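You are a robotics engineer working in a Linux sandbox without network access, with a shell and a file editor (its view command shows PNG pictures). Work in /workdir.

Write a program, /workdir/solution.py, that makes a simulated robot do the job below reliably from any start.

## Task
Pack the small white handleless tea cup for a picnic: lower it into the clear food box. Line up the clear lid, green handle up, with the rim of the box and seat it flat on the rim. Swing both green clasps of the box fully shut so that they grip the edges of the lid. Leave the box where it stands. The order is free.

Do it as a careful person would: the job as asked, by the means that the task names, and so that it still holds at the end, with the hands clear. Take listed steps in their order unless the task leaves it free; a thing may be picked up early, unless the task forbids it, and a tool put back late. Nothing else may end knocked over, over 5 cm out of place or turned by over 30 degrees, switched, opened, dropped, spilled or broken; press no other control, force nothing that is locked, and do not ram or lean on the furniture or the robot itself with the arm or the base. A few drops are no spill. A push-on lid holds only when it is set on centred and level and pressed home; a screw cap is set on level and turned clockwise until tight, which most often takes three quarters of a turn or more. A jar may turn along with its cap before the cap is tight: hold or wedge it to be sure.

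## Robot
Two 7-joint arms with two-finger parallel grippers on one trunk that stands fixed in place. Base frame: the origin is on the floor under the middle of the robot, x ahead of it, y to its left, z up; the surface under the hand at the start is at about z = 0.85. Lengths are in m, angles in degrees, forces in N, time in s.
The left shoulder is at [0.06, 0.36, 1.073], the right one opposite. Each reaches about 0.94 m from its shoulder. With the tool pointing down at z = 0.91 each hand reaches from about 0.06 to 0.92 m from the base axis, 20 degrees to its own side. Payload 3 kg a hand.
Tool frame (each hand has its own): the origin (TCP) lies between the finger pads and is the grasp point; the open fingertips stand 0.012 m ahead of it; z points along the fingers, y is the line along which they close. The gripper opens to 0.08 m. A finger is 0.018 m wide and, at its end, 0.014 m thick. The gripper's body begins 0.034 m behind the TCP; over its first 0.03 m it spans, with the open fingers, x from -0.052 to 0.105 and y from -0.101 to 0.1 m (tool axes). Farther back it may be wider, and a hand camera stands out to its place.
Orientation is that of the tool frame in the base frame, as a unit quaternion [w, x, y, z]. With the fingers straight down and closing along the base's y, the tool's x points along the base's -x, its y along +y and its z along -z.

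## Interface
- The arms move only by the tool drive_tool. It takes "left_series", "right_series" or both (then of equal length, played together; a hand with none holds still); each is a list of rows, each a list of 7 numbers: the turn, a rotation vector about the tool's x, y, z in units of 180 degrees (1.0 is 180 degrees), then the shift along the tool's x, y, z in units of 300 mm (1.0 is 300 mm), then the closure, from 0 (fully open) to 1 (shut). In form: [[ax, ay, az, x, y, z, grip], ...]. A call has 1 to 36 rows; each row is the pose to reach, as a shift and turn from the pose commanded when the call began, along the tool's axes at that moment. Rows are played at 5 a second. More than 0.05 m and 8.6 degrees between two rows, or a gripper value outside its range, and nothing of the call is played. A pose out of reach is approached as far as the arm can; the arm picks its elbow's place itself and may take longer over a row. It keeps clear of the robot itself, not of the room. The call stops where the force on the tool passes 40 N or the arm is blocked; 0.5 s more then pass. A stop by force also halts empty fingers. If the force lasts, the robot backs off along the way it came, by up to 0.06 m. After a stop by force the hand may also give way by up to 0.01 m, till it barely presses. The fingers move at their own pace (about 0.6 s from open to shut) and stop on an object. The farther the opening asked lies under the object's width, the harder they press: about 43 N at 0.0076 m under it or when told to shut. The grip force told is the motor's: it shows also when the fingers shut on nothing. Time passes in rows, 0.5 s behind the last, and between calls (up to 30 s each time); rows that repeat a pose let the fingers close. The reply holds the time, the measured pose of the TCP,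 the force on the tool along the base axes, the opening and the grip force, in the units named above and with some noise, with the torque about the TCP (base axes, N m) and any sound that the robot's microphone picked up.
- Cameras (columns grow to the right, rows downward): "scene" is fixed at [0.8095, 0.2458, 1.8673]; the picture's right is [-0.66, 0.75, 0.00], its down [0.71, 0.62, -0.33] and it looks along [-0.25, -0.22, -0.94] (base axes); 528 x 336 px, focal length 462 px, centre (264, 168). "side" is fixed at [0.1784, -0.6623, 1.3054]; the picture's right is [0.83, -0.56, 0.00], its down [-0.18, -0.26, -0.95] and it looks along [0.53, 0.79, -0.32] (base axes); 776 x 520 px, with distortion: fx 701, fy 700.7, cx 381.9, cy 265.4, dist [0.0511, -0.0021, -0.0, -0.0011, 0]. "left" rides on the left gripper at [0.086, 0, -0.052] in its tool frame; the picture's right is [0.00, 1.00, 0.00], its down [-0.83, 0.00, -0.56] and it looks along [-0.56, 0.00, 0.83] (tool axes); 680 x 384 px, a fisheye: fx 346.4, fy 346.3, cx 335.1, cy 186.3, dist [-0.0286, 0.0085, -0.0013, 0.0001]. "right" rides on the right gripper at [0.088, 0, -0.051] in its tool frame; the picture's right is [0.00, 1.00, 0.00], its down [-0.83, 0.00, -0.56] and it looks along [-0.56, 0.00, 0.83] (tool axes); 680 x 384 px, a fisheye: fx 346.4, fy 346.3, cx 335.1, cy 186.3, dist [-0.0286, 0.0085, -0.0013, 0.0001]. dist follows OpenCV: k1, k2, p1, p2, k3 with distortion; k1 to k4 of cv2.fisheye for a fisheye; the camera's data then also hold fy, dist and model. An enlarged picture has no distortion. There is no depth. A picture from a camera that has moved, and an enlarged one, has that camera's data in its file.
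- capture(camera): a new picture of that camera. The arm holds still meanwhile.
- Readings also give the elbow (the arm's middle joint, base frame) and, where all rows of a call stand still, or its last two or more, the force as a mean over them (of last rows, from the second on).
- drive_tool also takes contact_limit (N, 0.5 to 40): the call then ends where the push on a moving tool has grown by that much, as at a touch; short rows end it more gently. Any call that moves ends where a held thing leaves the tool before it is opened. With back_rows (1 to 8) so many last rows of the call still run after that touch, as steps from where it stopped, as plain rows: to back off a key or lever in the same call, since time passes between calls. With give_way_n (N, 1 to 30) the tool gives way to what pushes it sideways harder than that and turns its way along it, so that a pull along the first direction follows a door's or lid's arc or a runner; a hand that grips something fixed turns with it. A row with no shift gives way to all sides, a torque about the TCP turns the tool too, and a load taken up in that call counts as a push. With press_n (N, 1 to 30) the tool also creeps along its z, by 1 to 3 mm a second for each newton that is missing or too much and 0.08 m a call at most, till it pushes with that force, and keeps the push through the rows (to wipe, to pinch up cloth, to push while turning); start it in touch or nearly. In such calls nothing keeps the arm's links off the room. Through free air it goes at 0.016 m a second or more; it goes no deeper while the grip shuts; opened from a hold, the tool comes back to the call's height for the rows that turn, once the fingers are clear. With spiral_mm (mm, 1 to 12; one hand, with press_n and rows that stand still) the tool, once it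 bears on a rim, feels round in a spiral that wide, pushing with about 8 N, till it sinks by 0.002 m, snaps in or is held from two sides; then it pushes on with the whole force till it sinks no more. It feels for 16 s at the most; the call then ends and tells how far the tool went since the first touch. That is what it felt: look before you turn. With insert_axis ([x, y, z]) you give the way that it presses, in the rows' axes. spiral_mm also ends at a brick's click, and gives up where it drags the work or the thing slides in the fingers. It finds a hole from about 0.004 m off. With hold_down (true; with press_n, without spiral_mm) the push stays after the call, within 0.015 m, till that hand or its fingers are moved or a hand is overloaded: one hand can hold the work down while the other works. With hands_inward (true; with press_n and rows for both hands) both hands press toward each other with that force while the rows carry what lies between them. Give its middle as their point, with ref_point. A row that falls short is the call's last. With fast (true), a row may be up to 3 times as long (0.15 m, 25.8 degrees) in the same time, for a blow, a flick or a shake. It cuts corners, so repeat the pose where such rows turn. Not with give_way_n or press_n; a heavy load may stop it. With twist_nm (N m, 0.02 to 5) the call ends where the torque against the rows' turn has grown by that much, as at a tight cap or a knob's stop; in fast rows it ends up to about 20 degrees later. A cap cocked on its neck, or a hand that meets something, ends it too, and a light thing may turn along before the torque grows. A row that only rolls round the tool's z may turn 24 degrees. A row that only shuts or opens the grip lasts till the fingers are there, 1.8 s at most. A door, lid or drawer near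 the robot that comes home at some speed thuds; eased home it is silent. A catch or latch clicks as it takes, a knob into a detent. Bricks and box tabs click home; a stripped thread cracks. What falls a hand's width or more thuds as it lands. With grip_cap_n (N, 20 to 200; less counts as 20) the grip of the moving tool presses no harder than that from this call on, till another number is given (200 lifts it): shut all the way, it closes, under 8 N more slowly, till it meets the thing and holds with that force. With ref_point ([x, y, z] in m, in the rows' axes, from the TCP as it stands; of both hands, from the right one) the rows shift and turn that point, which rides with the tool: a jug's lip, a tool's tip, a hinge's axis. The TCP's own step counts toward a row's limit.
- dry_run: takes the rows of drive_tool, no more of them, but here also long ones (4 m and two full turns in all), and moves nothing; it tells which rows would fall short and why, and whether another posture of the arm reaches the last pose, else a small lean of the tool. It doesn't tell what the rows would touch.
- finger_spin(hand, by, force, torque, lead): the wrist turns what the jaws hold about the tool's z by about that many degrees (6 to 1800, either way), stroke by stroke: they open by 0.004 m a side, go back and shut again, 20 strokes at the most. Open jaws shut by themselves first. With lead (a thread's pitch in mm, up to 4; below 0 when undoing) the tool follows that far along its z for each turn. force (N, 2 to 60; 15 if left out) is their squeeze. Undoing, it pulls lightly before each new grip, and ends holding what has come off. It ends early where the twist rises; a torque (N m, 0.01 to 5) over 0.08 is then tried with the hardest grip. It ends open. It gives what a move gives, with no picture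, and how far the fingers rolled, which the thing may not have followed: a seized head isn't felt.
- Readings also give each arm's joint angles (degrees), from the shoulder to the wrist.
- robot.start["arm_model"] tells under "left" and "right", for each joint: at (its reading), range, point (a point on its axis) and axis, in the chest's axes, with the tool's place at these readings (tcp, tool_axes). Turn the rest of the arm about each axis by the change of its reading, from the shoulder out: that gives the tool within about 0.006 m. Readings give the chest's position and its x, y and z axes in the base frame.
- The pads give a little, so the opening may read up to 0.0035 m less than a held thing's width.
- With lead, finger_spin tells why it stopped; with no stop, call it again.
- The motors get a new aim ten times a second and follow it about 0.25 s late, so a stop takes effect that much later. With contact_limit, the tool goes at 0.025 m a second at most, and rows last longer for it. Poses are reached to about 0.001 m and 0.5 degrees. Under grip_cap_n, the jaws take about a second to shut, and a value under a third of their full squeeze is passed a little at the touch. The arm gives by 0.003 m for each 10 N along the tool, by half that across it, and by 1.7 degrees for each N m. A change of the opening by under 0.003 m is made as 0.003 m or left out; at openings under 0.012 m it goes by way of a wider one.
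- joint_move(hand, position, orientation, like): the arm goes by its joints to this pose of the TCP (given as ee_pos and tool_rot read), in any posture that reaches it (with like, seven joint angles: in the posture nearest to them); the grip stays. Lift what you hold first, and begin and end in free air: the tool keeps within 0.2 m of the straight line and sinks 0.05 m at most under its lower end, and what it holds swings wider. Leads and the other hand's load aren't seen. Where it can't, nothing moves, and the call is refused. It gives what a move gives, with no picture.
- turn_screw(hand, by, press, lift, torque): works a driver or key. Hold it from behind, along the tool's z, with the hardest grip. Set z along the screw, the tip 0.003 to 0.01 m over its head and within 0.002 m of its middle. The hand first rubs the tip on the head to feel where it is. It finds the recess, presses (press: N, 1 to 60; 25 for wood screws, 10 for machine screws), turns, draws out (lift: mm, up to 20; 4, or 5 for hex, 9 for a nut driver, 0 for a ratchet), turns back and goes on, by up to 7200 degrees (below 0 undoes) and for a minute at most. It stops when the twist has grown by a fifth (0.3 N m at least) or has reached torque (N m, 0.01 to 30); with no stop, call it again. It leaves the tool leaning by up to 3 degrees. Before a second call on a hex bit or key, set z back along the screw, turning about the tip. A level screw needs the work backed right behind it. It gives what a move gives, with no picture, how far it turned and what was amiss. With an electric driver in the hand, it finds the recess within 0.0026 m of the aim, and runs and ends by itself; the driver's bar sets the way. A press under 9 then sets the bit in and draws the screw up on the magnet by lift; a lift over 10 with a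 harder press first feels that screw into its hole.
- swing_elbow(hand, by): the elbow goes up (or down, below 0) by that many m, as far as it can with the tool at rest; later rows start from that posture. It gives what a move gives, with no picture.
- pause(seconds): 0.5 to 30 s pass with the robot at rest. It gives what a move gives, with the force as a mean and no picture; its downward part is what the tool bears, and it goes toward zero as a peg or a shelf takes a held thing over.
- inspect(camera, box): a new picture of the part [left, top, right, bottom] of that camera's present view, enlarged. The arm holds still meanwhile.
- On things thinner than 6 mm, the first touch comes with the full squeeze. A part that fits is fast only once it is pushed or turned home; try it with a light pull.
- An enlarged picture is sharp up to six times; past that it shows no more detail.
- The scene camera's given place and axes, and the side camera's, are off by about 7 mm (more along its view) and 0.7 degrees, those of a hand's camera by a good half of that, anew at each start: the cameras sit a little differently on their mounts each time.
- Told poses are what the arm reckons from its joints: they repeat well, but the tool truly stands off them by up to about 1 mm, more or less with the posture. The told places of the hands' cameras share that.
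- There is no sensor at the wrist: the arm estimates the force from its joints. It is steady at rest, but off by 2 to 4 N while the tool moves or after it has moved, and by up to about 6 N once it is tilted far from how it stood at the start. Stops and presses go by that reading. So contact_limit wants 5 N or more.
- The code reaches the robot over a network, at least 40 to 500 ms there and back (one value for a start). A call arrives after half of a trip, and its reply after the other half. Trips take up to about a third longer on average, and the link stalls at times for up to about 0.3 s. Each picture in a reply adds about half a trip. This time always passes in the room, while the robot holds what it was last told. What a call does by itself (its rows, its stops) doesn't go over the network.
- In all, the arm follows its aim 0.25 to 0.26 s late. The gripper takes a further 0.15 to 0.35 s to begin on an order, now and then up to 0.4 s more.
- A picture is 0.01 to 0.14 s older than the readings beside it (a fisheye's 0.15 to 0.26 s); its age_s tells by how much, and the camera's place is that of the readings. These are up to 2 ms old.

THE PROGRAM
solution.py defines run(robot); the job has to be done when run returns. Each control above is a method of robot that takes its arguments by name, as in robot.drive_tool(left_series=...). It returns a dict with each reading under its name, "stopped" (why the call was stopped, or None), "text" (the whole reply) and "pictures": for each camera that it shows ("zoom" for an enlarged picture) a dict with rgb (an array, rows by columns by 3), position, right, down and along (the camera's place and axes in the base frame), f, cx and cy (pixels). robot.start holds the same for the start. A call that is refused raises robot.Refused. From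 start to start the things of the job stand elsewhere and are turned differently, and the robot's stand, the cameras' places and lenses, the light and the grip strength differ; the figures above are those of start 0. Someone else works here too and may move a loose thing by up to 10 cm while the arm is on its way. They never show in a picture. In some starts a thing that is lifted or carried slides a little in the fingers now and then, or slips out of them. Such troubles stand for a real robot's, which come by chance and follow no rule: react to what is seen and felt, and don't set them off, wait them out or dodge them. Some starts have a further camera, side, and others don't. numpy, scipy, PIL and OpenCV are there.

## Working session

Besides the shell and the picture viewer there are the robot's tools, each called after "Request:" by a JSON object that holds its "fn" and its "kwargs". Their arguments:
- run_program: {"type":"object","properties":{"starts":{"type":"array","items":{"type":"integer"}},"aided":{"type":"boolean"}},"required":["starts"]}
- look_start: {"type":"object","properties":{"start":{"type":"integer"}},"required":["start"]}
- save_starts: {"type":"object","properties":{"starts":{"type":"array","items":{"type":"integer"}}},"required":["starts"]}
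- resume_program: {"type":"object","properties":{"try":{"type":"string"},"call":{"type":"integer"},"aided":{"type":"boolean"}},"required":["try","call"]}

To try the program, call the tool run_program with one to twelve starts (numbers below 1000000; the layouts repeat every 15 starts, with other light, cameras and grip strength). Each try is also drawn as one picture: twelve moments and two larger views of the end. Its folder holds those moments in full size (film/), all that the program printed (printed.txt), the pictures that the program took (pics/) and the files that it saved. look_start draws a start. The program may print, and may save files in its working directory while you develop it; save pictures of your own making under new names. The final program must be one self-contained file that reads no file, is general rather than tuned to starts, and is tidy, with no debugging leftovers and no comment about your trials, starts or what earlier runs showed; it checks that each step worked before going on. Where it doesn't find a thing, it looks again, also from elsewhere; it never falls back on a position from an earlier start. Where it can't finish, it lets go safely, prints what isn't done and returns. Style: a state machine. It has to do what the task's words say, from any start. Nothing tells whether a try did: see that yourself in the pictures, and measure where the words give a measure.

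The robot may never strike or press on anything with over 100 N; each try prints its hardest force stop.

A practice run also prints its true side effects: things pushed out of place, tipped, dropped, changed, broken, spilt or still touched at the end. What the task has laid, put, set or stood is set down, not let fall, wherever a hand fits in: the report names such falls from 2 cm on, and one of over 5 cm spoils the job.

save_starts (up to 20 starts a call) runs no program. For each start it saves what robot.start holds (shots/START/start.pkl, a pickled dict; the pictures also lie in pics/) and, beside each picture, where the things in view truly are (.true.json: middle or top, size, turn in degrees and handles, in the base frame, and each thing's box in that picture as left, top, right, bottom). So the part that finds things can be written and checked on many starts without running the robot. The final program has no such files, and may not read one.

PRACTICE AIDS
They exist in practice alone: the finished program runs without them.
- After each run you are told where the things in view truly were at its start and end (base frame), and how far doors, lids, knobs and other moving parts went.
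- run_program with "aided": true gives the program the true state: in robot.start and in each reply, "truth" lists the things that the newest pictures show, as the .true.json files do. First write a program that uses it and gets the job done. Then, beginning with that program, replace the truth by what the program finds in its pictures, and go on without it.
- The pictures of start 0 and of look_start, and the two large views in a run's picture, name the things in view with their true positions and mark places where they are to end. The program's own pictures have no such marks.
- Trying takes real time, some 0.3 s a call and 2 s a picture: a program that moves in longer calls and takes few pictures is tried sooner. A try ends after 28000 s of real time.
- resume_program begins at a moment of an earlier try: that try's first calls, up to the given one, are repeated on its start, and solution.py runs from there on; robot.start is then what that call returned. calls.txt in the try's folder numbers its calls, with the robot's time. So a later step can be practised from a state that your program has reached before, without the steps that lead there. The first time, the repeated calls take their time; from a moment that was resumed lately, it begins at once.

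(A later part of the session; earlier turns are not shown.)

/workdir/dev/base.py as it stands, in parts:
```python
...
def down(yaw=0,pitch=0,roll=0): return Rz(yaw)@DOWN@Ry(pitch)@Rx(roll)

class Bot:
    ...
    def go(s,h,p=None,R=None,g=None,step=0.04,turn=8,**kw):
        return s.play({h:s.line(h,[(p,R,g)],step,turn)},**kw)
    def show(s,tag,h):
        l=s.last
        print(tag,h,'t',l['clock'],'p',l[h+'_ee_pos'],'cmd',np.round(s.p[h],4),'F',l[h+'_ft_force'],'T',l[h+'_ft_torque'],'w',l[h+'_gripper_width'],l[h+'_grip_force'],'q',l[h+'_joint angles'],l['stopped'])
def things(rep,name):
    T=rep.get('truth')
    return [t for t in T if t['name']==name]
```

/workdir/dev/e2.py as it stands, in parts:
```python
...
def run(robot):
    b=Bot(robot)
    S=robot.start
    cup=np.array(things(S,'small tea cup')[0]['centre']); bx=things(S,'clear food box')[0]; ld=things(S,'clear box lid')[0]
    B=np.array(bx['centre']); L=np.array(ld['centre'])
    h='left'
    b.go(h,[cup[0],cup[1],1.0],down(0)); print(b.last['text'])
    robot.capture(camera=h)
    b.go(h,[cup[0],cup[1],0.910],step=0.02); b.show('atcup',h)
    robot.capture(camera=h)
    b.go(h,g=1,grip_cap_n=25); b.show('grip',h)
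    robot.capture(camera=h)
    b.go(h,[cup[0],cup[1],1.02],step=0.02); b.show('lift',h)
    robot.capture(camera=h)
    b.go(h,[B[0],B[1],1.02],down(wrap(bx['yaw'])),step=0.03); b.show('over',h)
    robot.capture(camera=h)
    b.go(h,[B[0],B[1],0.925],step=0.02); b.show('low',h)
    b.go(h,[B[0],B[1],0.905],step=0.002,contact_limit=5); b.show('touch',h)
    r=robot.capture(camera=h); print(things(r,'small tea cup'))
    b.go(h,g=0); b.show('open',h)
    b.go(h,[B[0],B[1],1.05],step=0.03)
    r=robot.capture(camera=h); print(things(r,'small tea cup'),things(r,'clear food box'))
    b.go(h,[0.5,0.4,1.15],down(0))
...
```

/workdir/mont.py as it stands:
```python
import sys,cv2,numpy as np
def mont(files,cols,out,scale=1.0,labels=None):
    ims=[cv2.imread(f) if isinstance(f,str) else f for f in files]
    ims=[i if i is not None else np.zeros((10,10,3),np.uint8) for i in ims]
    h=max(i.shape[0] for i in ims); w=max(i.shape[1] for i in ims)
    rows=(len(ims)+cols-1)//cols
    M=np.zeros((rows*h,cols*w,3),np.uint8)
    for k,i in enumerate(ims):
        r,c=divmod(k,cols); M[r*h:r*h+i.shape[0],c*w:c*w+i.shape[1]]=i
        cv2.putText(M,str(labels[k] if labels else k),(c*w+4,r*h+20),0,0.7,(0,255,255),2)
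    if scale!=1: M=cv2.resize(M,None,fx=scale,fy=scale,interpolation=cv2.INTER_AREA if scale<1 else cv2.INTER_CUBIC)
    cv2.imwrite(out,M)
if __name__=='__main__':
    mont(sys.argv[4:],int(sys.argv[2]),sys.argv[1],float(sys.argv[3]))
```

Request:
{"fn": "run_program", "kwargs": {"starts": [1], "aided": true}}

```text
start 1: the program ran to its end; ended at 43 s after 35 calls; force stops 0; side effects: none; picture: runs/003_start1/film.png
truly, at the start (base frame, m): small tea cup middle [0.574, 0.367, 0.885], turned -90.0 degrees; clear food box middle [0.561, 0.079, 0.891], turned 179.0 degrees; clear box lid middle [0.572, -0.207, 0.869], turned -11.0 degrees; clear box top [0.561, 0.079, 0.933], turned 179.0 degrees; green box clasp middle [0.559, -0.024, 0.913], turned to 100.0 degrees (shut 0.0, open 150.0); green box clasp middle [0.563, 0.182, 0.913], turned to 100.0 degrees (shut 0.0, open 150.0)
truly, at the end (base frame, m): small tea cup middle [0.562, 0.08, 0.889], turned -90.0 degrees; clear food box middle [0.561, 0.079, 0.891], turned 179.0 degrees; clear box lid middle [0.561, 0.079, 0.947], turned -1.0 degrees; clear box top [0.561, 0.079, 0.933], turned 179.0 degrees; green box clasp middle [0.559, -0.024, 0.913], turned to 100.0 degrees (shut 0.0, open 150.0); green box clasp middle [0.563, 0.182, 0.913], turned to 100.0 degrees (shut 0.0, open 150.0); mug middle [0.86, 0.23, 0.897], turned 110.0 degrees; lunch plate middle [0.9, 0.03, 0.862], turned -90.0 degrees
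truly, parts that move: green box clasp turns from 0 (shut) to 150 (open) degrees: 100 at the start, 100 to 100 on the way, 100 at the end; green box clasp turns from 0 (shut) to 150 (open) degrees: 100 at the start, 100 to 100 on the way, 100 at the end; top drawer unit drawer slides from 0 (shut) to 663 (open) mm: 0 at the start, 0 to 0 on the way, 0 at the end; second drawer unit drawer slides from 0 (shut) to 663 (open) mm: 0 at the start, 0 to 0 on the way, 0 at the end
91, 0.9995] cmd [0.561 0.079 1.   ] F [-2.0, -1.9, -1.7] T [0.23, -0.2, 0.01] w 0.0057 34.7 q [29.9, 24.8, 13.2, 95.6, -6.6, 60.4, -43.9] None
[{'name': 'clear box lid', 'centre': [0.561, 0.079, 0.985], 'size': [0.124, 0.168, 0.038], 'yaw': -1.0, 'tilt': 0, 'foot_top_z': [0.966, 1.004]}]
low right t 34.7 p [0.5613, 0.0792, 0.9749] cmd [0.561 0.079 0.975] F [-0.6, -1.1, -1.3] T [0.1, -0.08, -0.02] w 0.0057 35.2 q [29.9, 26.3, 13.1, 97.2, -7.1, 57.3, -43.6] None
[{'name': 'clear box lid', 'centre': [0.561, 0.079, 0.96], 'size': [0.124, 0.168, 0.038], 'yaw': -1.0, 'tilt': 0, 'foot_top_z': [0.942, 0.979]}]
STOP stopped in row 19 (right hand): the force on the tool changed by as much as was asked; the commanded pose now lies on the row's line, as far along as the tool got
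touch right t 39.4 p [0.5613, 0.0789, 0.9616] cmd [0.5613 0.0789 0.9616] F [-1.4, -0.9, 0.4] T [0.17, -0.03, 0.02] w 0.0057 35.2 q [30.0, 27.2, 13.0, 97.9, -7.4, 55.7, -43.4] stopped in row 19 (right hand): the force on the tool changed by as much as was asked; the commanded pose now lies on the row's line, as far along as the tool got
[{'name': 'clear box lid', 'centre': [0.561, 0.079, 0.947], 'size': [0.124, 0.168, 0.038], 'yaw': -1.0, 'tilt': 0, 'foot_top_z': [0.928, 0.966]}]
clock: 39.4
left_ee_pos: [0.5002, 0.4001, 1.1497]
left_tool_rot: [0.0, 0.002, 1.0, -0.001]
left_ft_force: [0.7, -1.4, 0.4]
left_ft_torque: [0.02, 0.05, -0.17]
left_gripper_width: 0.08
left_grip_force: 0.1
left_joint angles: [-0.1, -21.2, -4.6, 129.2, -1.6, 71.9, -4.0]
left_elbow: [0.023, 0.367, 1.3971]
right_ee_pos: [0.5613, 0.0789, 0.9616]
right_tool_rot: [0.0, -0.702, 0.713, -0.001]
right_ft_force: [-1.4, -0.9, 0.4]
right_ft_torque: [0.17, -0.03, 0.02]
right_gripper_width: 0.0057
right_grip_force: 35.2
right_joint angles: [30.0, 27.2, 13.0, 97.9, -7.4, 55.7, -43.4]
right_elbow: [0.238, -0.236, 1.3169]
right joints allow a turn about the tool's z of: [170.0, -190.0]
chest position: [-0.0001, -0.0001, 1.073]
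chest axes: [[1.0, 0.0, 0.0], [0.0, 1.0, 0.0], [0.0, 0.0, 1.0]]
stopped in row 19 (right hand): the force on the tool changed by as much as was asked; the commanded pose now lies on the row's line, as far along as the tool got
[{'name': 'clear box lid', 'centre': [0.561, 0.079, 0.947], 'size': [0.124, 0.168, 0.038], 'yaw': -1.0, 'tilt': 0, 'foot_top_z': [0.928, 0.966]}] [{'name': 'clear food box', 'centre': [0.561, 0.079, 0.891], 'size': [0.118, 0.162, 0.083], 'yaw': 179.0, 'tilt': 0, 'foot_top_z': [0.85, 0.933]}]
```

```bash
cd /workdir; cut -c1-260 runs/003_start1/printed.txt | grep -v '^\(left\|right\|chest\)'; tail -5 runs/003_start1/calls.txt; python3 mont.py /tmp/m.png 3 1 $(ls runs/003_start1/pics/*.png | grep -v 000_)
```

```text
clock: 1.7
atcup left t 3.6 p [0.5737, 0.3668, 0.91] cmd [0.574 0.367 0.91 ] F [0.7, 0.1, 1.7] T [0.06, -0.03, -0.07] w 0.08 0.0 q [-1.0, 8.5, 0.2, 134.4, 0.0, 37.2, -0.8] None
grip left t 6.2 p [0.5737, 0.367, 0.9099] cmd [0.574 0.367 0.91 ] F [0.7, 0.5, 1.1] T [0.0, -0.03, -0.07] w 0.0614 21.3 q [-1.0, 8.5, 0.2, 134.4, -0.1, 37.2, -0.8] None
lift left t 8.3 p [0.5729, 0.3671, 1.0198] cmd [0.574 0.367 1.02 ] F [0.7, 0.2, -1.2] T [-0.08, 0.0, -0.01] w 0.0614 21.3 q [-1.0, -2.5, 0.2, 129.5, 0.0, 53.1, -0.9] None
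over left t 11.3 p [0.5611, 0.079, 1.0196] cmd [0.561 0.079 1.02 ] F [1.0, 2.1, 0.1] T [-0.36, -0.04, -0.02] w 0.0614 21.3 q [14.6, 7.7, 15.1, 117.0, -2.1, 55.5, 29.8] None
low left t 13.3 p [0.561, 0.079, 0.9255] cmd [0.561 0.079 0.925] F [2.1, 2.0, 1.5] T [-0.25, 0.12, 0.07] w 0.0614 20.7 q [15.5, 15.8, 14.1, 121.4, -5.7, 43.3, 32.4] None
STOP stopped in row 9 (left hand): the force on the tool changed by as much as was asked; the commanded pose now lies on the row's line, as far along as the tool got
touch left t 15.8 p [0.561, 0.0793, 0.9138] cmd [0.561  0.0793 0.9138] F [1.6, 1.0, 1.7] T [-0.27, 0.05, 0.09] w 0.0614 20.8 q [15.6, 17.0, 13.9, 121.7, -6.2, 41.9, 32.7] stopped in row 9 (left hand): the force on the tool changed by as much as was asked; the 
[{'name': 'small tea cup', 'centre': [0.562, 0.079, 0.889], 'size': [0.062, 0.062, 0.07], 'yaw': -90.0, 'tilt': 0, 'foot_top_z': [0.854, 0.924]}]
open left t 17.3 p [0.5609, 0.0793, 0.9138] cmd [0.561  0.0793 0.9138] F [1.4, 1.1, 1.6] T [-0.25, 0.05, 0.08] w 0.08 0.0 q [15.6, 17.0, 13.9, 121.7, -6.2, 41.9, 32.7] None
[{'name': 'small tea cup', 'centre': [0.562, 0.079, 0.889], 'size': [0.062, 0.062, 0.07], 'yaw': -90.0, 'tilt': 0, 'foot_top_z': [0.854, 0.924]}] [{'name': 'clear food box', 'centre': [0.561, 0.079, 0.891], 'size': [0.118, 0.162, 0.083], 'yaw': 179.0, 'tilt': 
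overlid right t 24.6 p [0.5722, -0.2069, 0.9597] cmd [ 0.572 -0.207  0.96 ] F [-0.7, -1.1, 0.5] T [0.2, -0.31, 0.04] w 0.0401 0.1 q [14.9, 6.1, 1.8, 128.6, -0.4, 45.3, -62.2] None
atlid right t 26.3 p [0.5724, -0.2067, 0.8843] cmd [ 0.572 -0.207  0.884] F [-0.9, -1.4, -0.9] T [0.29, -0.13, -0.02] w 0.0401 0.1 q [14.7, 14.5, 1.9, 130.5, -1.2, 35.0, -61.4] None
grip right t 28.1 p [0.5722, -0.2069, 0.8836] cmd [ 0.572 -0.207  0.884] F [-0.4, -1.7, -0.8] T [0.32, -0.1, -0.05] w 0.0057 34.5 q [14.7, 14.5, 1.9, 130.6, -1.1, 34.9, -61.5] None
lift right t 30.2 p [0.5717, -0.2075, 0.9994] cmd [ 0.572 -0.207  1.   ] F [-0.4, -0.8, -1.3] T [0.14, -0.19, -0.03] w 0.0057 34.6 q [14.2, 2.5, 2.5, 126.6, -0.4, 50.9, -62.1] None
[{'name': 'clear box lid', 'centre': [0.573, -0.207, 0.986], 'size': [0.124, 0.168, 0.038], 'yaw': -11.0, 'tilt': 0, 'foot_top_z': [0.967, 1.005]}]
over right t 33.1 p [0.5613, 0.0791, 0.9995] cmd [0.561 0.079 1.   ] F [-2.0, -1.9, -1.7] T [0.23, -0.2, 0.01] w 0.0057 34.7 q [29.9, 24.8, 13.2, 95.6, -6.6, 60.4, -43.9] None
[{'name': 'clear box lid', 'centre': [0.561, 0.079, 0.985], 'size': [0.124, 0.168, 0.038], 'yaw': -1.0, 'tilt': 0, 'foot_top_z': [0.966, 1.004]}]
low right t 34.7 p [0.5613, 0.0792, 0.9749] cmd [0.561 0.079 0.975] F [-0.6, -1.1, -1.3] T [0.1, -0.08, -0.02] w 0.0057 35.2 q [29.9, 26.3, 13.1, 97.2, -7.1, 57.3, -43.6] None
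[{'name': 'clear box lid', 'centre': [0.561, 0.079, 0.96], 'size': [0.124, 0.168, 0.038], 'yaw': -1.0, 'tilt': 0, 'foot_top_z': [0.942, 0.979]}]
STOP stopped in row 19 (right hand): the force on the tool changed by as much as was asked; the commanded pose now lies on the row's line, as far along as the tool got
touch right t 39.4 p [0.5613, 0.0789, 0.9616] cmd [0.5613 0.0789 0.9616] F [-1.4, -0.9, 0.4] T [0.17, -0.03, 0.02] w 0.0057 35.2 q [30.0, 27.2, 13.0, 97.9, -7.4, 55.7, -43.4] stopped in row 19 (right hand): the force on the tool changed by as much as was asked
[{'name': 'clear box lid', 'centre': [0.561, 0.079, 0.947], 'size': [0.124, 0.168, 0.038], 'yaw': -1.0, 'tilt': 0, 'foot_top_z': [0.928, 0.966]}]
clock: 39.4
stopped in row 19 (right hand): the force on the tool changed by as much as was asked; the commanded pose now lies on the row's line, as far along as the tool got
[{'name': 'clear box lid', 'centre': [0.561, 0.079, 0.947], 'size': [0.124, 0.168, 0.038], 'yaw': -1.0, 'tilt': 0, 'foot_top_z': [0.928, 0.966]}] [{'name': 'clear food box', 'centre': [0.561, 0.079, 0.891], 'size': [0.118, 0.162, 0.083], 'yaw': 179.0, 'tilt': 
31 39.5 s capture
32 40.9 s drive_tool
33 42.3 s drive_tool
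34 42.5 s capture
35 42.7 s inspect
```

View /tmp/m.png

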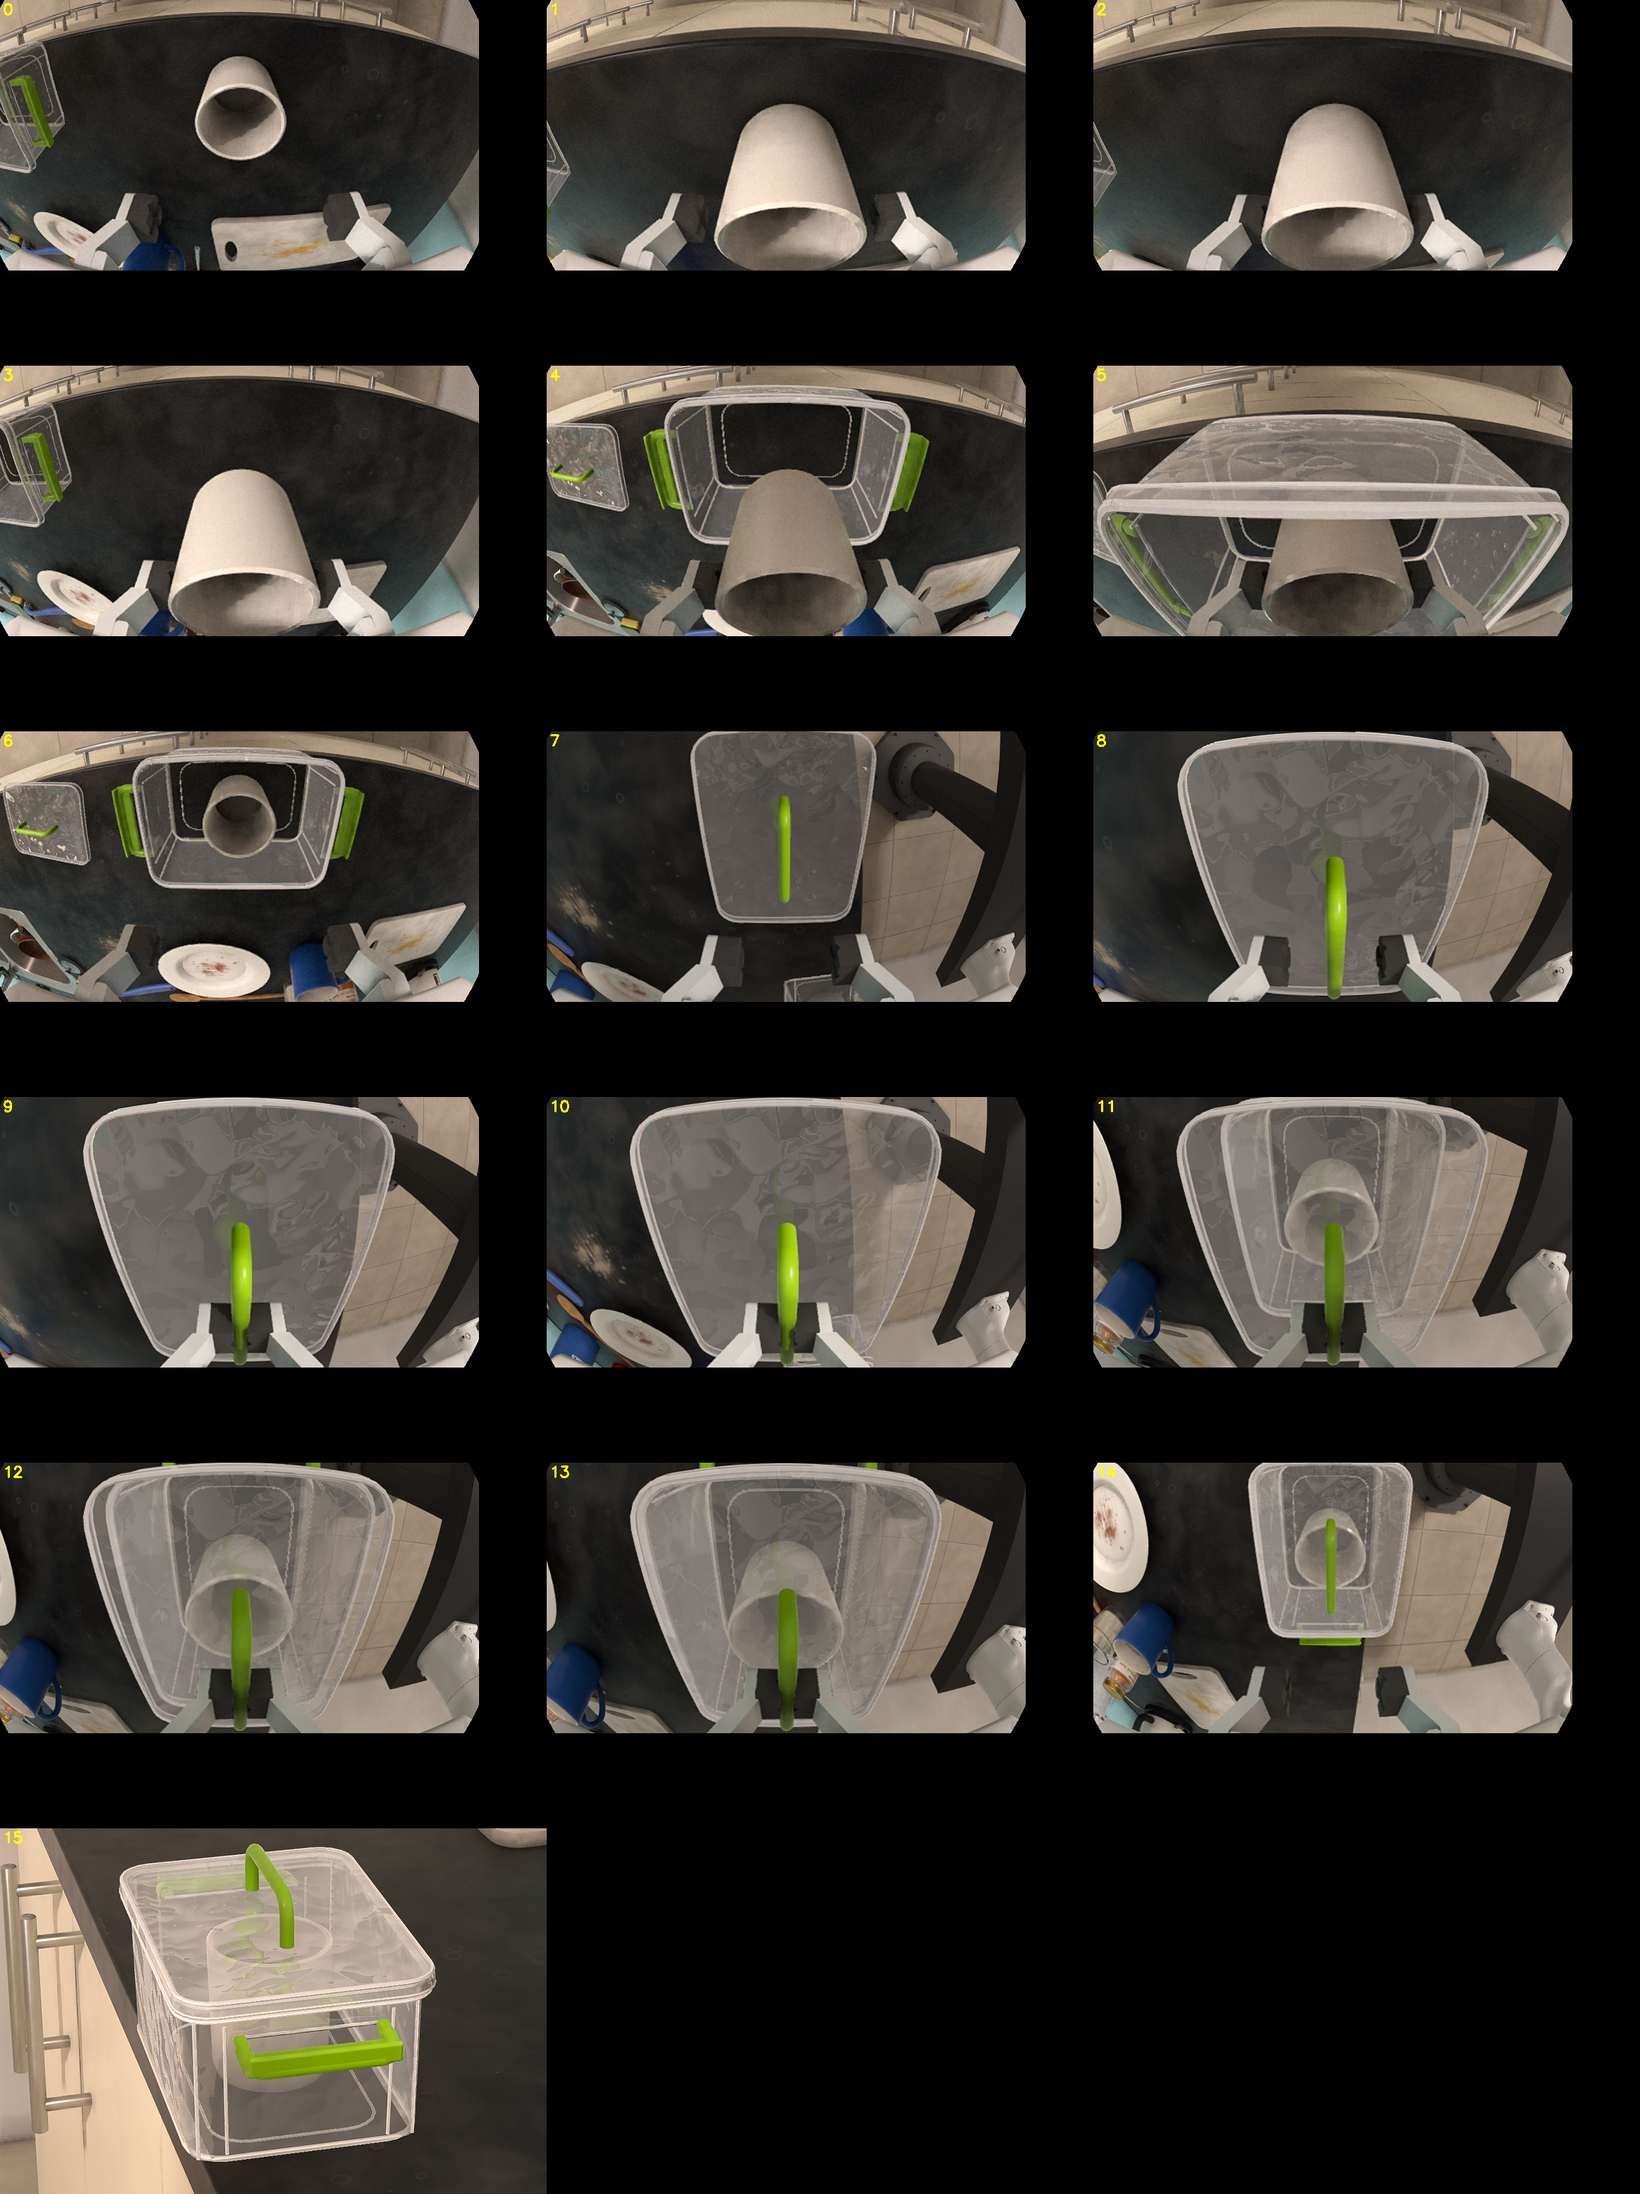

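View /workdir/runs/003_start1/film.png

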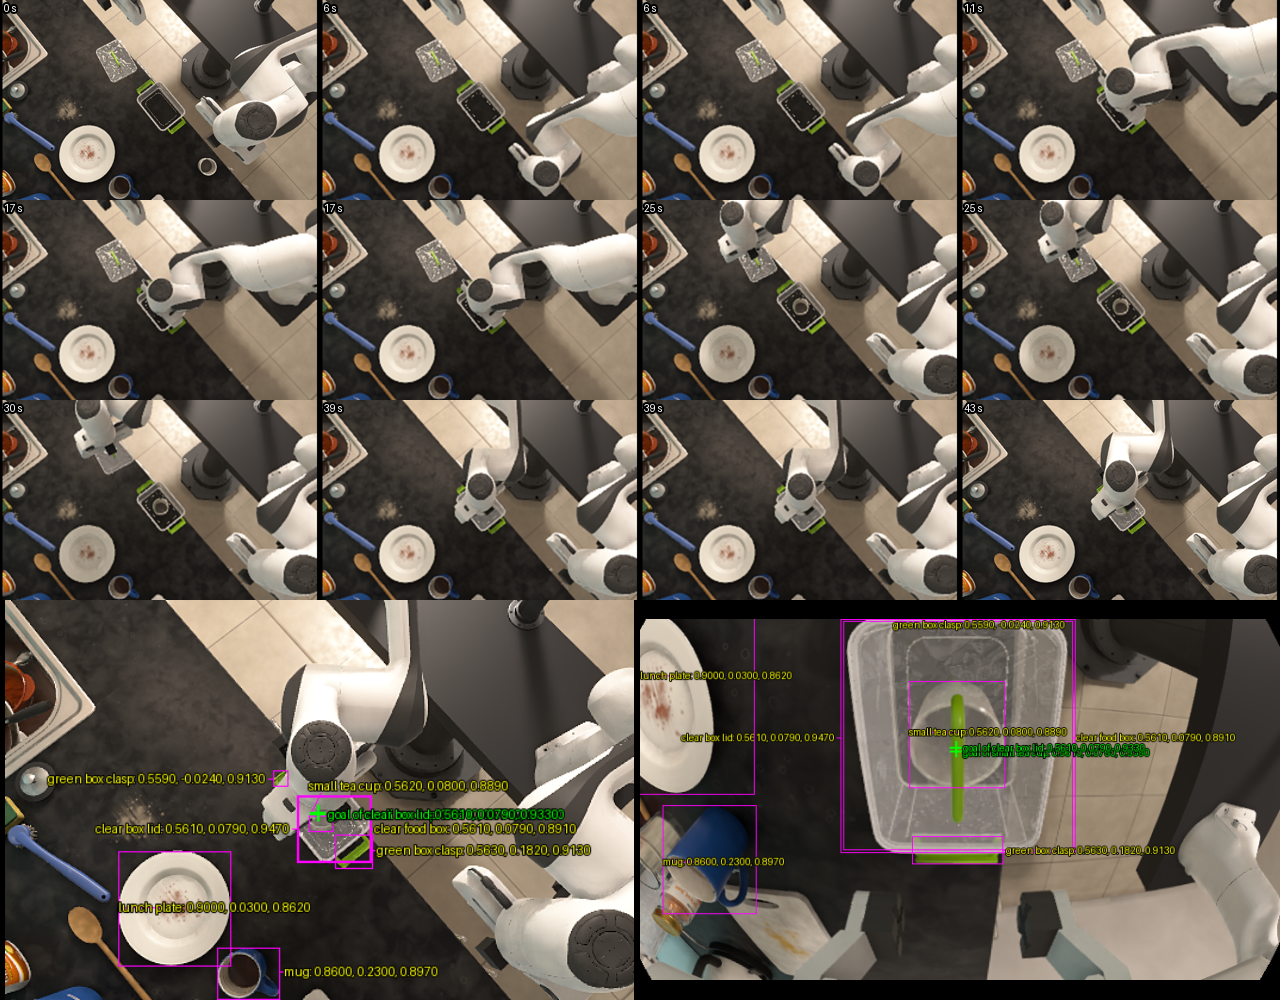

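```bash
cd /workdir; cat >> dev/base.py <<'E'
def project(c,P):
    P=np.atleast_2d(P)-np.array(c['position'])
    x,y,z=P@np.array(c['right']),P@np.array(c['down']),P@np.array(c['along'])
    fy=c.get('fy',c['f'])
    if c.get('model')=='fisheye':
        r=np.hypot(x,y)+1e-12; th=np.arctan2(r,z); k=c['dist']
        d=th*(1+k[0]*th**2+k[1]*th**4+k[2]*th**6+k[3]*th**8)
        return np.c_[c['cx']+c['f']*d*x/r,c['cy']+fy*d*y/r]
    x,y=x/z,y/z
    if c.get('model')=='radial':
        k1,k2,p1,p2,k3=c['dist']; r2=x*x+y*y; s=1+k1*r2+k2*r2**2+k3*r2**3
        x,y=x*s+2*p1*x*y+p2*(r2+2*x*x),y*s+p1*(r2+2*y*y)+2*p2*x*y
    return np.c_[c['cx']+c['f']*x,c['cy']+fy*y]
def zoom_at(robot,cam,c,P,half):
    uv=project(c,P)[0]; d=np.linalg.norm(np.array(P)-c['position']); k=half*c['f']/d
    H,W=c['rgb'].shape[:2]
    bx=[max(0,uv[0]-k),max(0,uv[1]-k*.75),min(W,uv[0]+k),min(H,uv[1]+k*.75)]
    return robot.inspect(camera=cam,box=[int(round(v)) for v in bx])
def look_pose(target,yaw,pitch,d,roll=0):
    R=down(yaw,pitch,roll)
    cam=np.array(target)-R@np.array([-0.56,0,0.83])*d
    return cam-R@np.array([0.086,0,-0.052]),R
E
cat > dev/e3.py <<'E'
def run(robot):
    b=Bot(robot)
    b.g['right']=0.5
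    B=np.array([0.561,0.079,0.0]); a=np.radians(179-90); u=np.array([np.cos(a),np.sin(a),0])
    piv=B+u*0.0865+[0,0,0.916]
    b.go('right',[0.5,-0.3,1.15],down(0))
    # left camera level with the clasp, looking along the hinge
    p,R=look_pose(piv+u*0.012+[0,0,0.005],-1,-54,0.17)
    print(p)
    b.go('left',p+[-0.02,0,0.15],R); b.show('a','left')
    b.go('left',p+[-0.0,0,0.0],R); b.show('a','left')
    r=robot.capture(camera='left'); c=r['pictures']['left']
    zoom_at(robot,'left',c,piv+u*0.012+[0,0,0.005],0.035)
    b.go('right',[0.53,-0.05,1.05],down(90),g=1)
    b.go('right',piv+u*0.045+[0,0,0.09])
    b.go('right',piv+u*0.045+[0,0,0.0],step=0.02); b.show('r','right')
    r=robot.capture(camera='left'); c=r['pictures']['left']
    zoom_at(robot,'left',c,piv+u*0.03+[0,0,0.02],0.06)
    r=robot.capture(camera='right')
    b.go('right',piv+u*0.045+[0,0,0.09])
    b.go('right',piv+u*0.1+[0,0,0.09],down(0),g=0.5)
    b.go('right',piv+u*0.1+[0,0,0.02],down(0))
    r=robot.capture(camera='left'); c=r['pictures']['left']
    zoom_at(robot,'left',c,piv+u*0.1+[0,0,0.035],0.06)
E
cat dev/base.py dev/e3.py > solution.py
```

```text
(no output)
```

```bash
cd /workdir; sed -i "s/    robot.capture(camera=h)$/    pass/; s/^    robot.inspect(camera='side'.*/    b.go(h,[0.5,-0.3,1.15],down(0))/" dev/e2.py; sed -i "s/b.go(h,\[cup\[0\],cup\[1\],1.0\],down(0))/b.go(h,[cup[0],cup[1],1.0],down(70))/; s/0.910\]/0.913]/" dev/e2.py; sed -i "s/down(wrap(bx\['yaw'\]))/down(wrap(bx['yaw']-30)+30)/" dev/e2.py; cat dev/base.py dev/e2.py > solution.py; grep -n "down(" dev/e2.py
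```

```text
8:    b.go(h,[cup[0],cup[1],1.0],down(70)); print(b.last['text'])
16:    b.go(h,[B[0],B[1],1.02],down(wrap(bx['yaw']-30)+30),step=0.03); b.show('over',h)
24:    b.go(h,[0.5,0.4,1.15],down(0))
27:    b.go(h,[L[0],L[1],0.96],down(ly),g=0.5); b.show('overlid',h)
35:    b.go(h,[B[0],B[1],1.0],down(by),step=0.03); b.show('over',h)
44:    b.go(h,[0.5,-0.3,1.15],down(0))
```

Request:
{"fn": "run_program", "kwargs": {"starts": [4], "aided": true}}

```text
start 4: the program ran to its end; ended at 40 s after 27 calls; force stops 0; side effects: none; picture: runs/004_start4/film.png
truly, at the start (base frame, m): small tea cup middle [0.635, 0.311, 0.885], turned 112.0 degrees; clear food box middle [0.632, 0.18, 0.891], turned 87.0 degrees; clear box lid middle [0.563, -0.075, 0.869], turned 140.0 degrees; clear box top [0.632, 0.18, 0.933], turned 87.0 degrees; green box clasp middle [0.529, 0.185, 0.913], turned to 100.0 degrees (shut 0.0, open 150.0); green box clasp middle [0.735, 0.175, 0.913], turned to 100.0 degrees (shut 0.0, open 150.0); lunch plate middle [0.85, -0.02, 0.862], turned -90.0 degrees
truly, at the end (base frame, m): small tea cup middle [0.632, 0.18, 0.889], turned 129.0 degrees; clear food box middle [0.632, 0.18, 0.891], turned 87.0 degrees; clear box lid middle [0.633, 0.18, 0.947], turned 87.0 degrees; clear box top [0.632, 0.18, 0.933], turned 87.0 degrees; green box clasp middle [0.53, 0.185, 0.913], turned to 100.0 degrees (shut 0.0, open 150.0); green box clasp middle [0.735, 0.175, 0.913], turned to 100.0 degrees (shut 0.0, open 150.0); plastic board middle [0.82, 0.43, 0.855], turned -88.0 degrees
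truly, parts that move: green box clasp turns from 0 (shut) to 150 (open) degrees: 100 at the start, 100 to 100 on the way, 100 at the end; green box clasp turns from 0 (shut) to 150 (open) degrees: 100 at the start, 100 to 100 on the way, 100 at the end; kettle switch turns from 0 (shut) to 14 (open) degrees: 0 at the start, 0 to 0 on the way, 0 at the end; top drawer unit drawer slides from 0 (shut) to 663 (open) mm: 0 at the start, 0 to 0 on the way, 0 at the end; second drawer unit drawer slides from 0 (shut) to 663 (open) mm: 0 at the start, 0 to 0 on the way, 0 at the end; green box clasp turns from 0 (shut) to 150 (open) degrees: 100 at the start, 100 to 100 on the way, 100 at the end
right t 27.6 p [0.6312, 0.18, 1.0002] cmd [0.632 0.18  1.   ] F [-0.5, 0.0, -0.8] T [-0.1, 0.0, -0.26] w 0.0057 25.2 q [41.0, 55.4, 5.3, 43.5, -4.3, 81.3, 47.4] None
[{'name': 'clear box lid', 'centre': [0.632, 0.18, 0.984], 'size': [0.124, 0.168, 0.038], 'yaw': 87.0, 'tilt': 0, 'foot_top_z': [0.965, 1.004]}]
low right t 28.9 p [0.6324, 0.1796, 0.975] cmd [0.632 0.18  0.975] F [-1.5, 0.3, 0.0] T [-0.07, -0.2, -0.2] w 0.0057 25.0 q [40.8, 55.2, 5.2, 47.6, -4.2, 77.5, 47.8] None
[{'name': 'clear box lid', 'centre': [0.633, 0.18, 0.959], 'size': [0.124, 0.168, 0.038], 'yaw': 87.0, 'tilt': 0, 'foot_top_z': [0.94, 0.979]}]
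STOP stopped in row 17 (right hand): the force on the tool changed by as much as was asked; the commanded pose now lies on the row's line, as far along as the tool got
touch right t 33.1 p [0.6322, 0.1804, 0.9623] cmd [0.6322 0.1804 0.9623] F [-1.7, -1.6, 1.0] T [0.1, -0.3, -0.3] w 0.0057 25.0 q [40.8, 55.1, 5.1, 49.7, -4.4, 75.2, 48.0] stopped in row 17 (right hand): the force on the tool changed by as much as was asked; the commanded pose now lies on the row's line, as far along as the tool got
[{'name': 'clear box lid', 'centre': [0.633, 0.18, 0.947], 'size': [0.124, 0.168, 0.038], 'yaw': 87.0, 'tilt': 0, 'foot_top_z': [0.928, 0.966]}]
clock: 33.1
left_ee_pos: [0.4988, 0.4006, 1.1492]
left_tool_rot: [-0.003, -0.003, 1.0, -0.003]
left_ft_force: [0.8, 1.0, 0.2]
left_ft_torque: [-0.09, 0.15, 0.09]
left_gripper_width: 0.08
left_grip_force: 0.1
left_joint angles: [0.6, -21.2, -5.3, 129.2, -1.7, 72.2, -3.4]
left_elbow: [0.0221, 0.3681, 1.397]
right_ee_pos: [0.6322, 0.1804, 0.9623]
right_tool_rot: [0.001, 0.028, 1.0, 0.001]
right_ft_force: [-1.7, -1.6, 1.0]
right_ft_torque: [0.1, -0.3, -0.3]
right_gripper_width: 0.0057
right_grip_force: 25.0
right_joint angles: [40.8, 55.1, 5.1, 49.7, -4.4, 75.2, 48.0]
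right_elbow: [0.2871, -0.154, 1.187]
right joints allow a turn about the tool's z of: [80.0, -270.0]
chest position: [0.0, 0.0001, 1.0729]
chest axes: [[1.0, 0.0, 0.0], [0.0, 1.0, 0.0], [0.0, 0.0, 1.0]]
stopped in row 17 (right hand): the force on the tool changed by as much as was asked; the commanded pose now lies on the row's line, as far along as the tool got
[{'name': 'clear box lid', 'centre': [0.633, 0.18, 0.947], 'size': [0.124, 0.168, 0.038], 'yaw': 87.0, 'tilt': 0, 'foot_top_z': [0.928, 0.966]}] [{'name': 'clear food box', 'centre': [0.632, 0.18, 0.891], 'size': [0.118, 0.162, 0.083], 'yaw': 87.0, 'tilt': 0, 'foot_top_z': [0.85, 0.933]}]
```

```bash
cd /workdir; cat > dev/e3.py <<'E'
def state(robot,tag,cam='side'):
    r=robot.capture(camera=cam)
    print(tag,'box',[(t['centre'],t['yaw'],t['tilt']) for t in things(r,'clear food box')],'lid',[(t['centre'],t['yaw'],t['tilt']) for t in things(r,'clear box lid')],'clasps',[t['now'] for t in things(r,'green box clasp')])
    return r['pictures'][cam]
def run(robot):
    b=Bot(robot)
    B=np.array([0.632,0.18,0.0]); a=np.radians(87+90); u=np.array([np.cos(a),np.sin(a),0]); Z=np.array([0,0,1.])
    piv=B+u*0.0865+Z*0.916
    h='left'
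    b.go(h,piv+u*0.045+Z*0.08,down(-3),g=0.7)
    b.go(h,piv+u*0.045+Z*-0.003,step=0.02)
    c=state(robot,'pre'); zoom_at(robot,'side',c,piv+u*0.02+Z*0.015,0.06)
    rho=0.029
    for th in (80,70,60,50,40,30,20,10):
        t=np.radians(th)
        b.go(h,piv+u*(0.009+rho*np.sin(t))+Z*(rho*np.cos(t)*1.0-0.008),step=0.003)
        b.show(th,h)
        c=state(robot,th)
        if th in (80,60,40,20,10): zoom_at(robot,'side',c,piv+u*0.02+Z*0.015,0.06)
E
cat dev/base.py dev/e3.py > solution.py
```

```text
(no output)
```

Request:
{"fn": "resume_program", "kwargs": {"try": "004_start4", "call": 27, "aided": true}}

```text
start 4: the program ran to its end; ended at 53 s after 25 calls; force stops 0; side effects: none; picture: runs/005_start4/film.png
truly, at the start (base frame, m): small tea cup middle [0.635, 0.311, 0.885], turned 112.0 degrees; clear food box middle [0.632, 0.18, 0.891], turned 87.0 degrees; clear box lid middle [0.563, -0.075, 0.869], turned 140.0 degrees; clear box top [0.632, 0.18, 0.933], turned 87.0 degrees; green box clasp middle [0.529, 0.185, 0.913], turned to 100.0 degrees (shut 0.0, open 150.0); green box clasp middle [0.735, 0.175, 0.913], turned to 100.0 degrees (shut 0.0, open 150.0); lunch plate middle [0.85, -0.02, 0.862], turned -90.0 degrees
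truly, at the end (base frame, m): small tea cup middle [0.651, 0.179, 0.889], turned 129.0 degrees; clear food box middle [0.651, 0.179, 0.891], turned 87.0 degrees; clear box lid middle [0.65, 0.179, 0.947], turned 87.0 degrees; clear box top [0.651, 0.179, 0.933], turned 87.0 degrees; green box clasp middle [0.548, 0.184, 0.918], turned to 82.5 degrees (shut 0.0, open 150.0); green box clasp middle [0.753, 0.174, 0.913], turned to 100.1 degrees (shut 0.0, open 150.0); mug middle [0.81, 0.18, 0.897], turned 110.0 degrees; plastic board middle [0.82, 0.43, 0.855], turned -88.0 degrees; lunch plate middle [0.85, -0.02, 0.862], turned -90.0 degrees; teaspoon middle [0.89, 0.24, 0.857], turned -5.0 degrees; tumbler middle [0.95, 0.17, 0.896], turned -90.0 degrees
truly, parts that move: green box clasp turns from 0 (shut) to 150 (open) degrees: 100 at the start, 99.7 to 100 on the way, 99.7 at the end; green box clasp turns from 0 (shut) to 150 (open) degrees: 100 at the start, 100 to 100 on the way, 100 at the end; kettle switch turns from 0 (shut) to 14 (open) degrees: 0 at the start, 0 to 0 on the way, 0 at the end; top drawer unit drawer slides from 0 (shut) to 663 (open) mm: 0 at the start, 0 to 0 on the way, 0 at the end; second drawer unit drawer slides from 0 (shut) to 663 (open) mm: 0 at the start, 0 to 0 on the way, 0 at the end; green box clasp turns from 0 (shut) to 150 (open) degrees: 100 at the start, 100 to 100 on the way, 100 at the end; green box clasp turns from 0 (shut) to 150 (open) degrees: 90.1 at the start, 90.1 to 90.1 on the way, 90.1 at the end; green box clasp turns from 0 (shut) to 150 (open) degrees: 100 at the start, 100 to 100 on the way, 100 at the end
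pre box [([0.632, 0.18, 0.891], 87.0, 0)] lid [([0.633, 0.18, 0.947], 87.0, 0)] clasps [100.0, 100.0]
80 left t 44.6 p [0.5083, 0.1866, 0.9133] cmd [0.5081 0.1865 0.913 ] F [0.3, 1.2, -1.3] T [-0.18, 0.02, 0.04] w 0.0238 0.1 q [10.6, 3.5, 10.5, 140.7, -1.2, 36.0, 19.3] None
80 box [([0.632, 0.18, 0.891], 87.0, 0)] lid [([0.633, 0.18, 0.947], 87.0, 0)] clasps [100.0, 100.0]
70 left t 45.9 p [0.5096, 0.1861, 0.9176] cmd [0.5094 0.1864 0.9179] F [0.4, 1.1, -0.9] T [-0.18, 0.05, -0.04] w 0.0238 0.1 q [10.6, 3.2, 10.5, 140.3, -1.1, 36.7, 19.2] None
70 box [([0.632, 0.18, 0.891], 87.0, 0)] lid [([0.633, 0.18, 0.947], 87.0, 0)] clasps [100.0, 100.0]
60 left t 47.0 p [0.5117, 0.1867, 0.9224] cmd [0.5116 0.1863 0.9225] F [0.7, 0.9, -0.2] T [-0.17, 0.14, -0.2] w 0.0238 0.1 q [10.5, 2.8, 10.5, 139.9, -0.9, 37.5, 19.0] None
60 box [([0.632, 0.18, 0.891], 87.0, 0)] lid [([0.633, 0.18, 0.947], 87.0, 0)] clasps [99.7, 100.0]
50 left t 48.3 p [0.5148, 0.1864, 0.9269] cmd [0.5144 0.1862 0.9266] F [-0.2, -0.5, -0.2] T [-0.13, 0.02, -0.1] w 0.0238 0.1 q [10.4, 2.7, 10.4, 139.2, -0.9, 38.3, 18.8] None
50 box [([0.634, 0.18, 0.891], 87.0, 0)] lid [([0.634, 0.18, 0.947], 87.0, 0)] clasps [90.1, 100.0]
40 left t 49.4 p [0.5183, 0.186, 0.9307] cmd [0.518  0.186  0.9302] F [0.3, -0.1, -0.3] T [-0.14, 0.1, -0.1] w 0.0238 0.1 q [10.4, 2.7, 10.4, 138.4, -0.9, 39.1, 18.7] None
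40 box [([0.638, 0.18, 0.891], 87.0, 0)] lid [([0.638, 0.18, 0.947], 87.0, 0)] clasps [88.8, 100.1]
30 left t 50.7 p [0.5223, 0.1858, 0.9334] cmd [0.5222 0.1858 0.9331] F [1.4, 0.3, -0.2] T [-0.11, 0.23, -0.02] w 0.0238 0.0 q [10.3, 3.0, 10.3, 137.6, -0.9, 39.6, 18.6] None
30 box [([0.642, 0.179, 0.891], 87.0, 0)] lid [([0.641, 0.18, 0.947], 87.0, 0)] clasps [88.4, 100.1]
20 left t 51.8 p [0.5264, 0.1853, 0.9355] cmd [0.5267 0.1855 0.9353] F [0.0, 1.4, -1.1] T [-0.22, 0.17, -0.03] w 0.0238 0.1 q [10.3, 3.4, 10.3, 136.7, -1.0, 40.2, 18.6] None
20 box [([0.645, 0.179, 0.891], 87.0, 0)] lid [([0.645, 0.18, 0.947], 87.0, 0)] clasps [86.7, 100.1]
10 left t 53.0 p [0.5323, 0.1857, 0.9368] cmd [0.5316 0.1853 0.9366] F [1.5, 2.0, -0.5] T [-0.35, 0.16, -0.02] w 0.0238 0.0 q [10.1, 4.0, 10.1, 135.6, -1.2, 40.6, 18.4] None
10 box [([0.651, 0.179, 0.891], 87.0, 0)] lid [([0.65, 0.179, 0.947], 87.0, 0)] clasps [82.5, 100.1]
```

```bash
cd /workdir; python3 mont.py /tmp/m.png 3 0.9 $(ls runs/005_start4/pics/*zoom.png)
```

```text
(no output)
```

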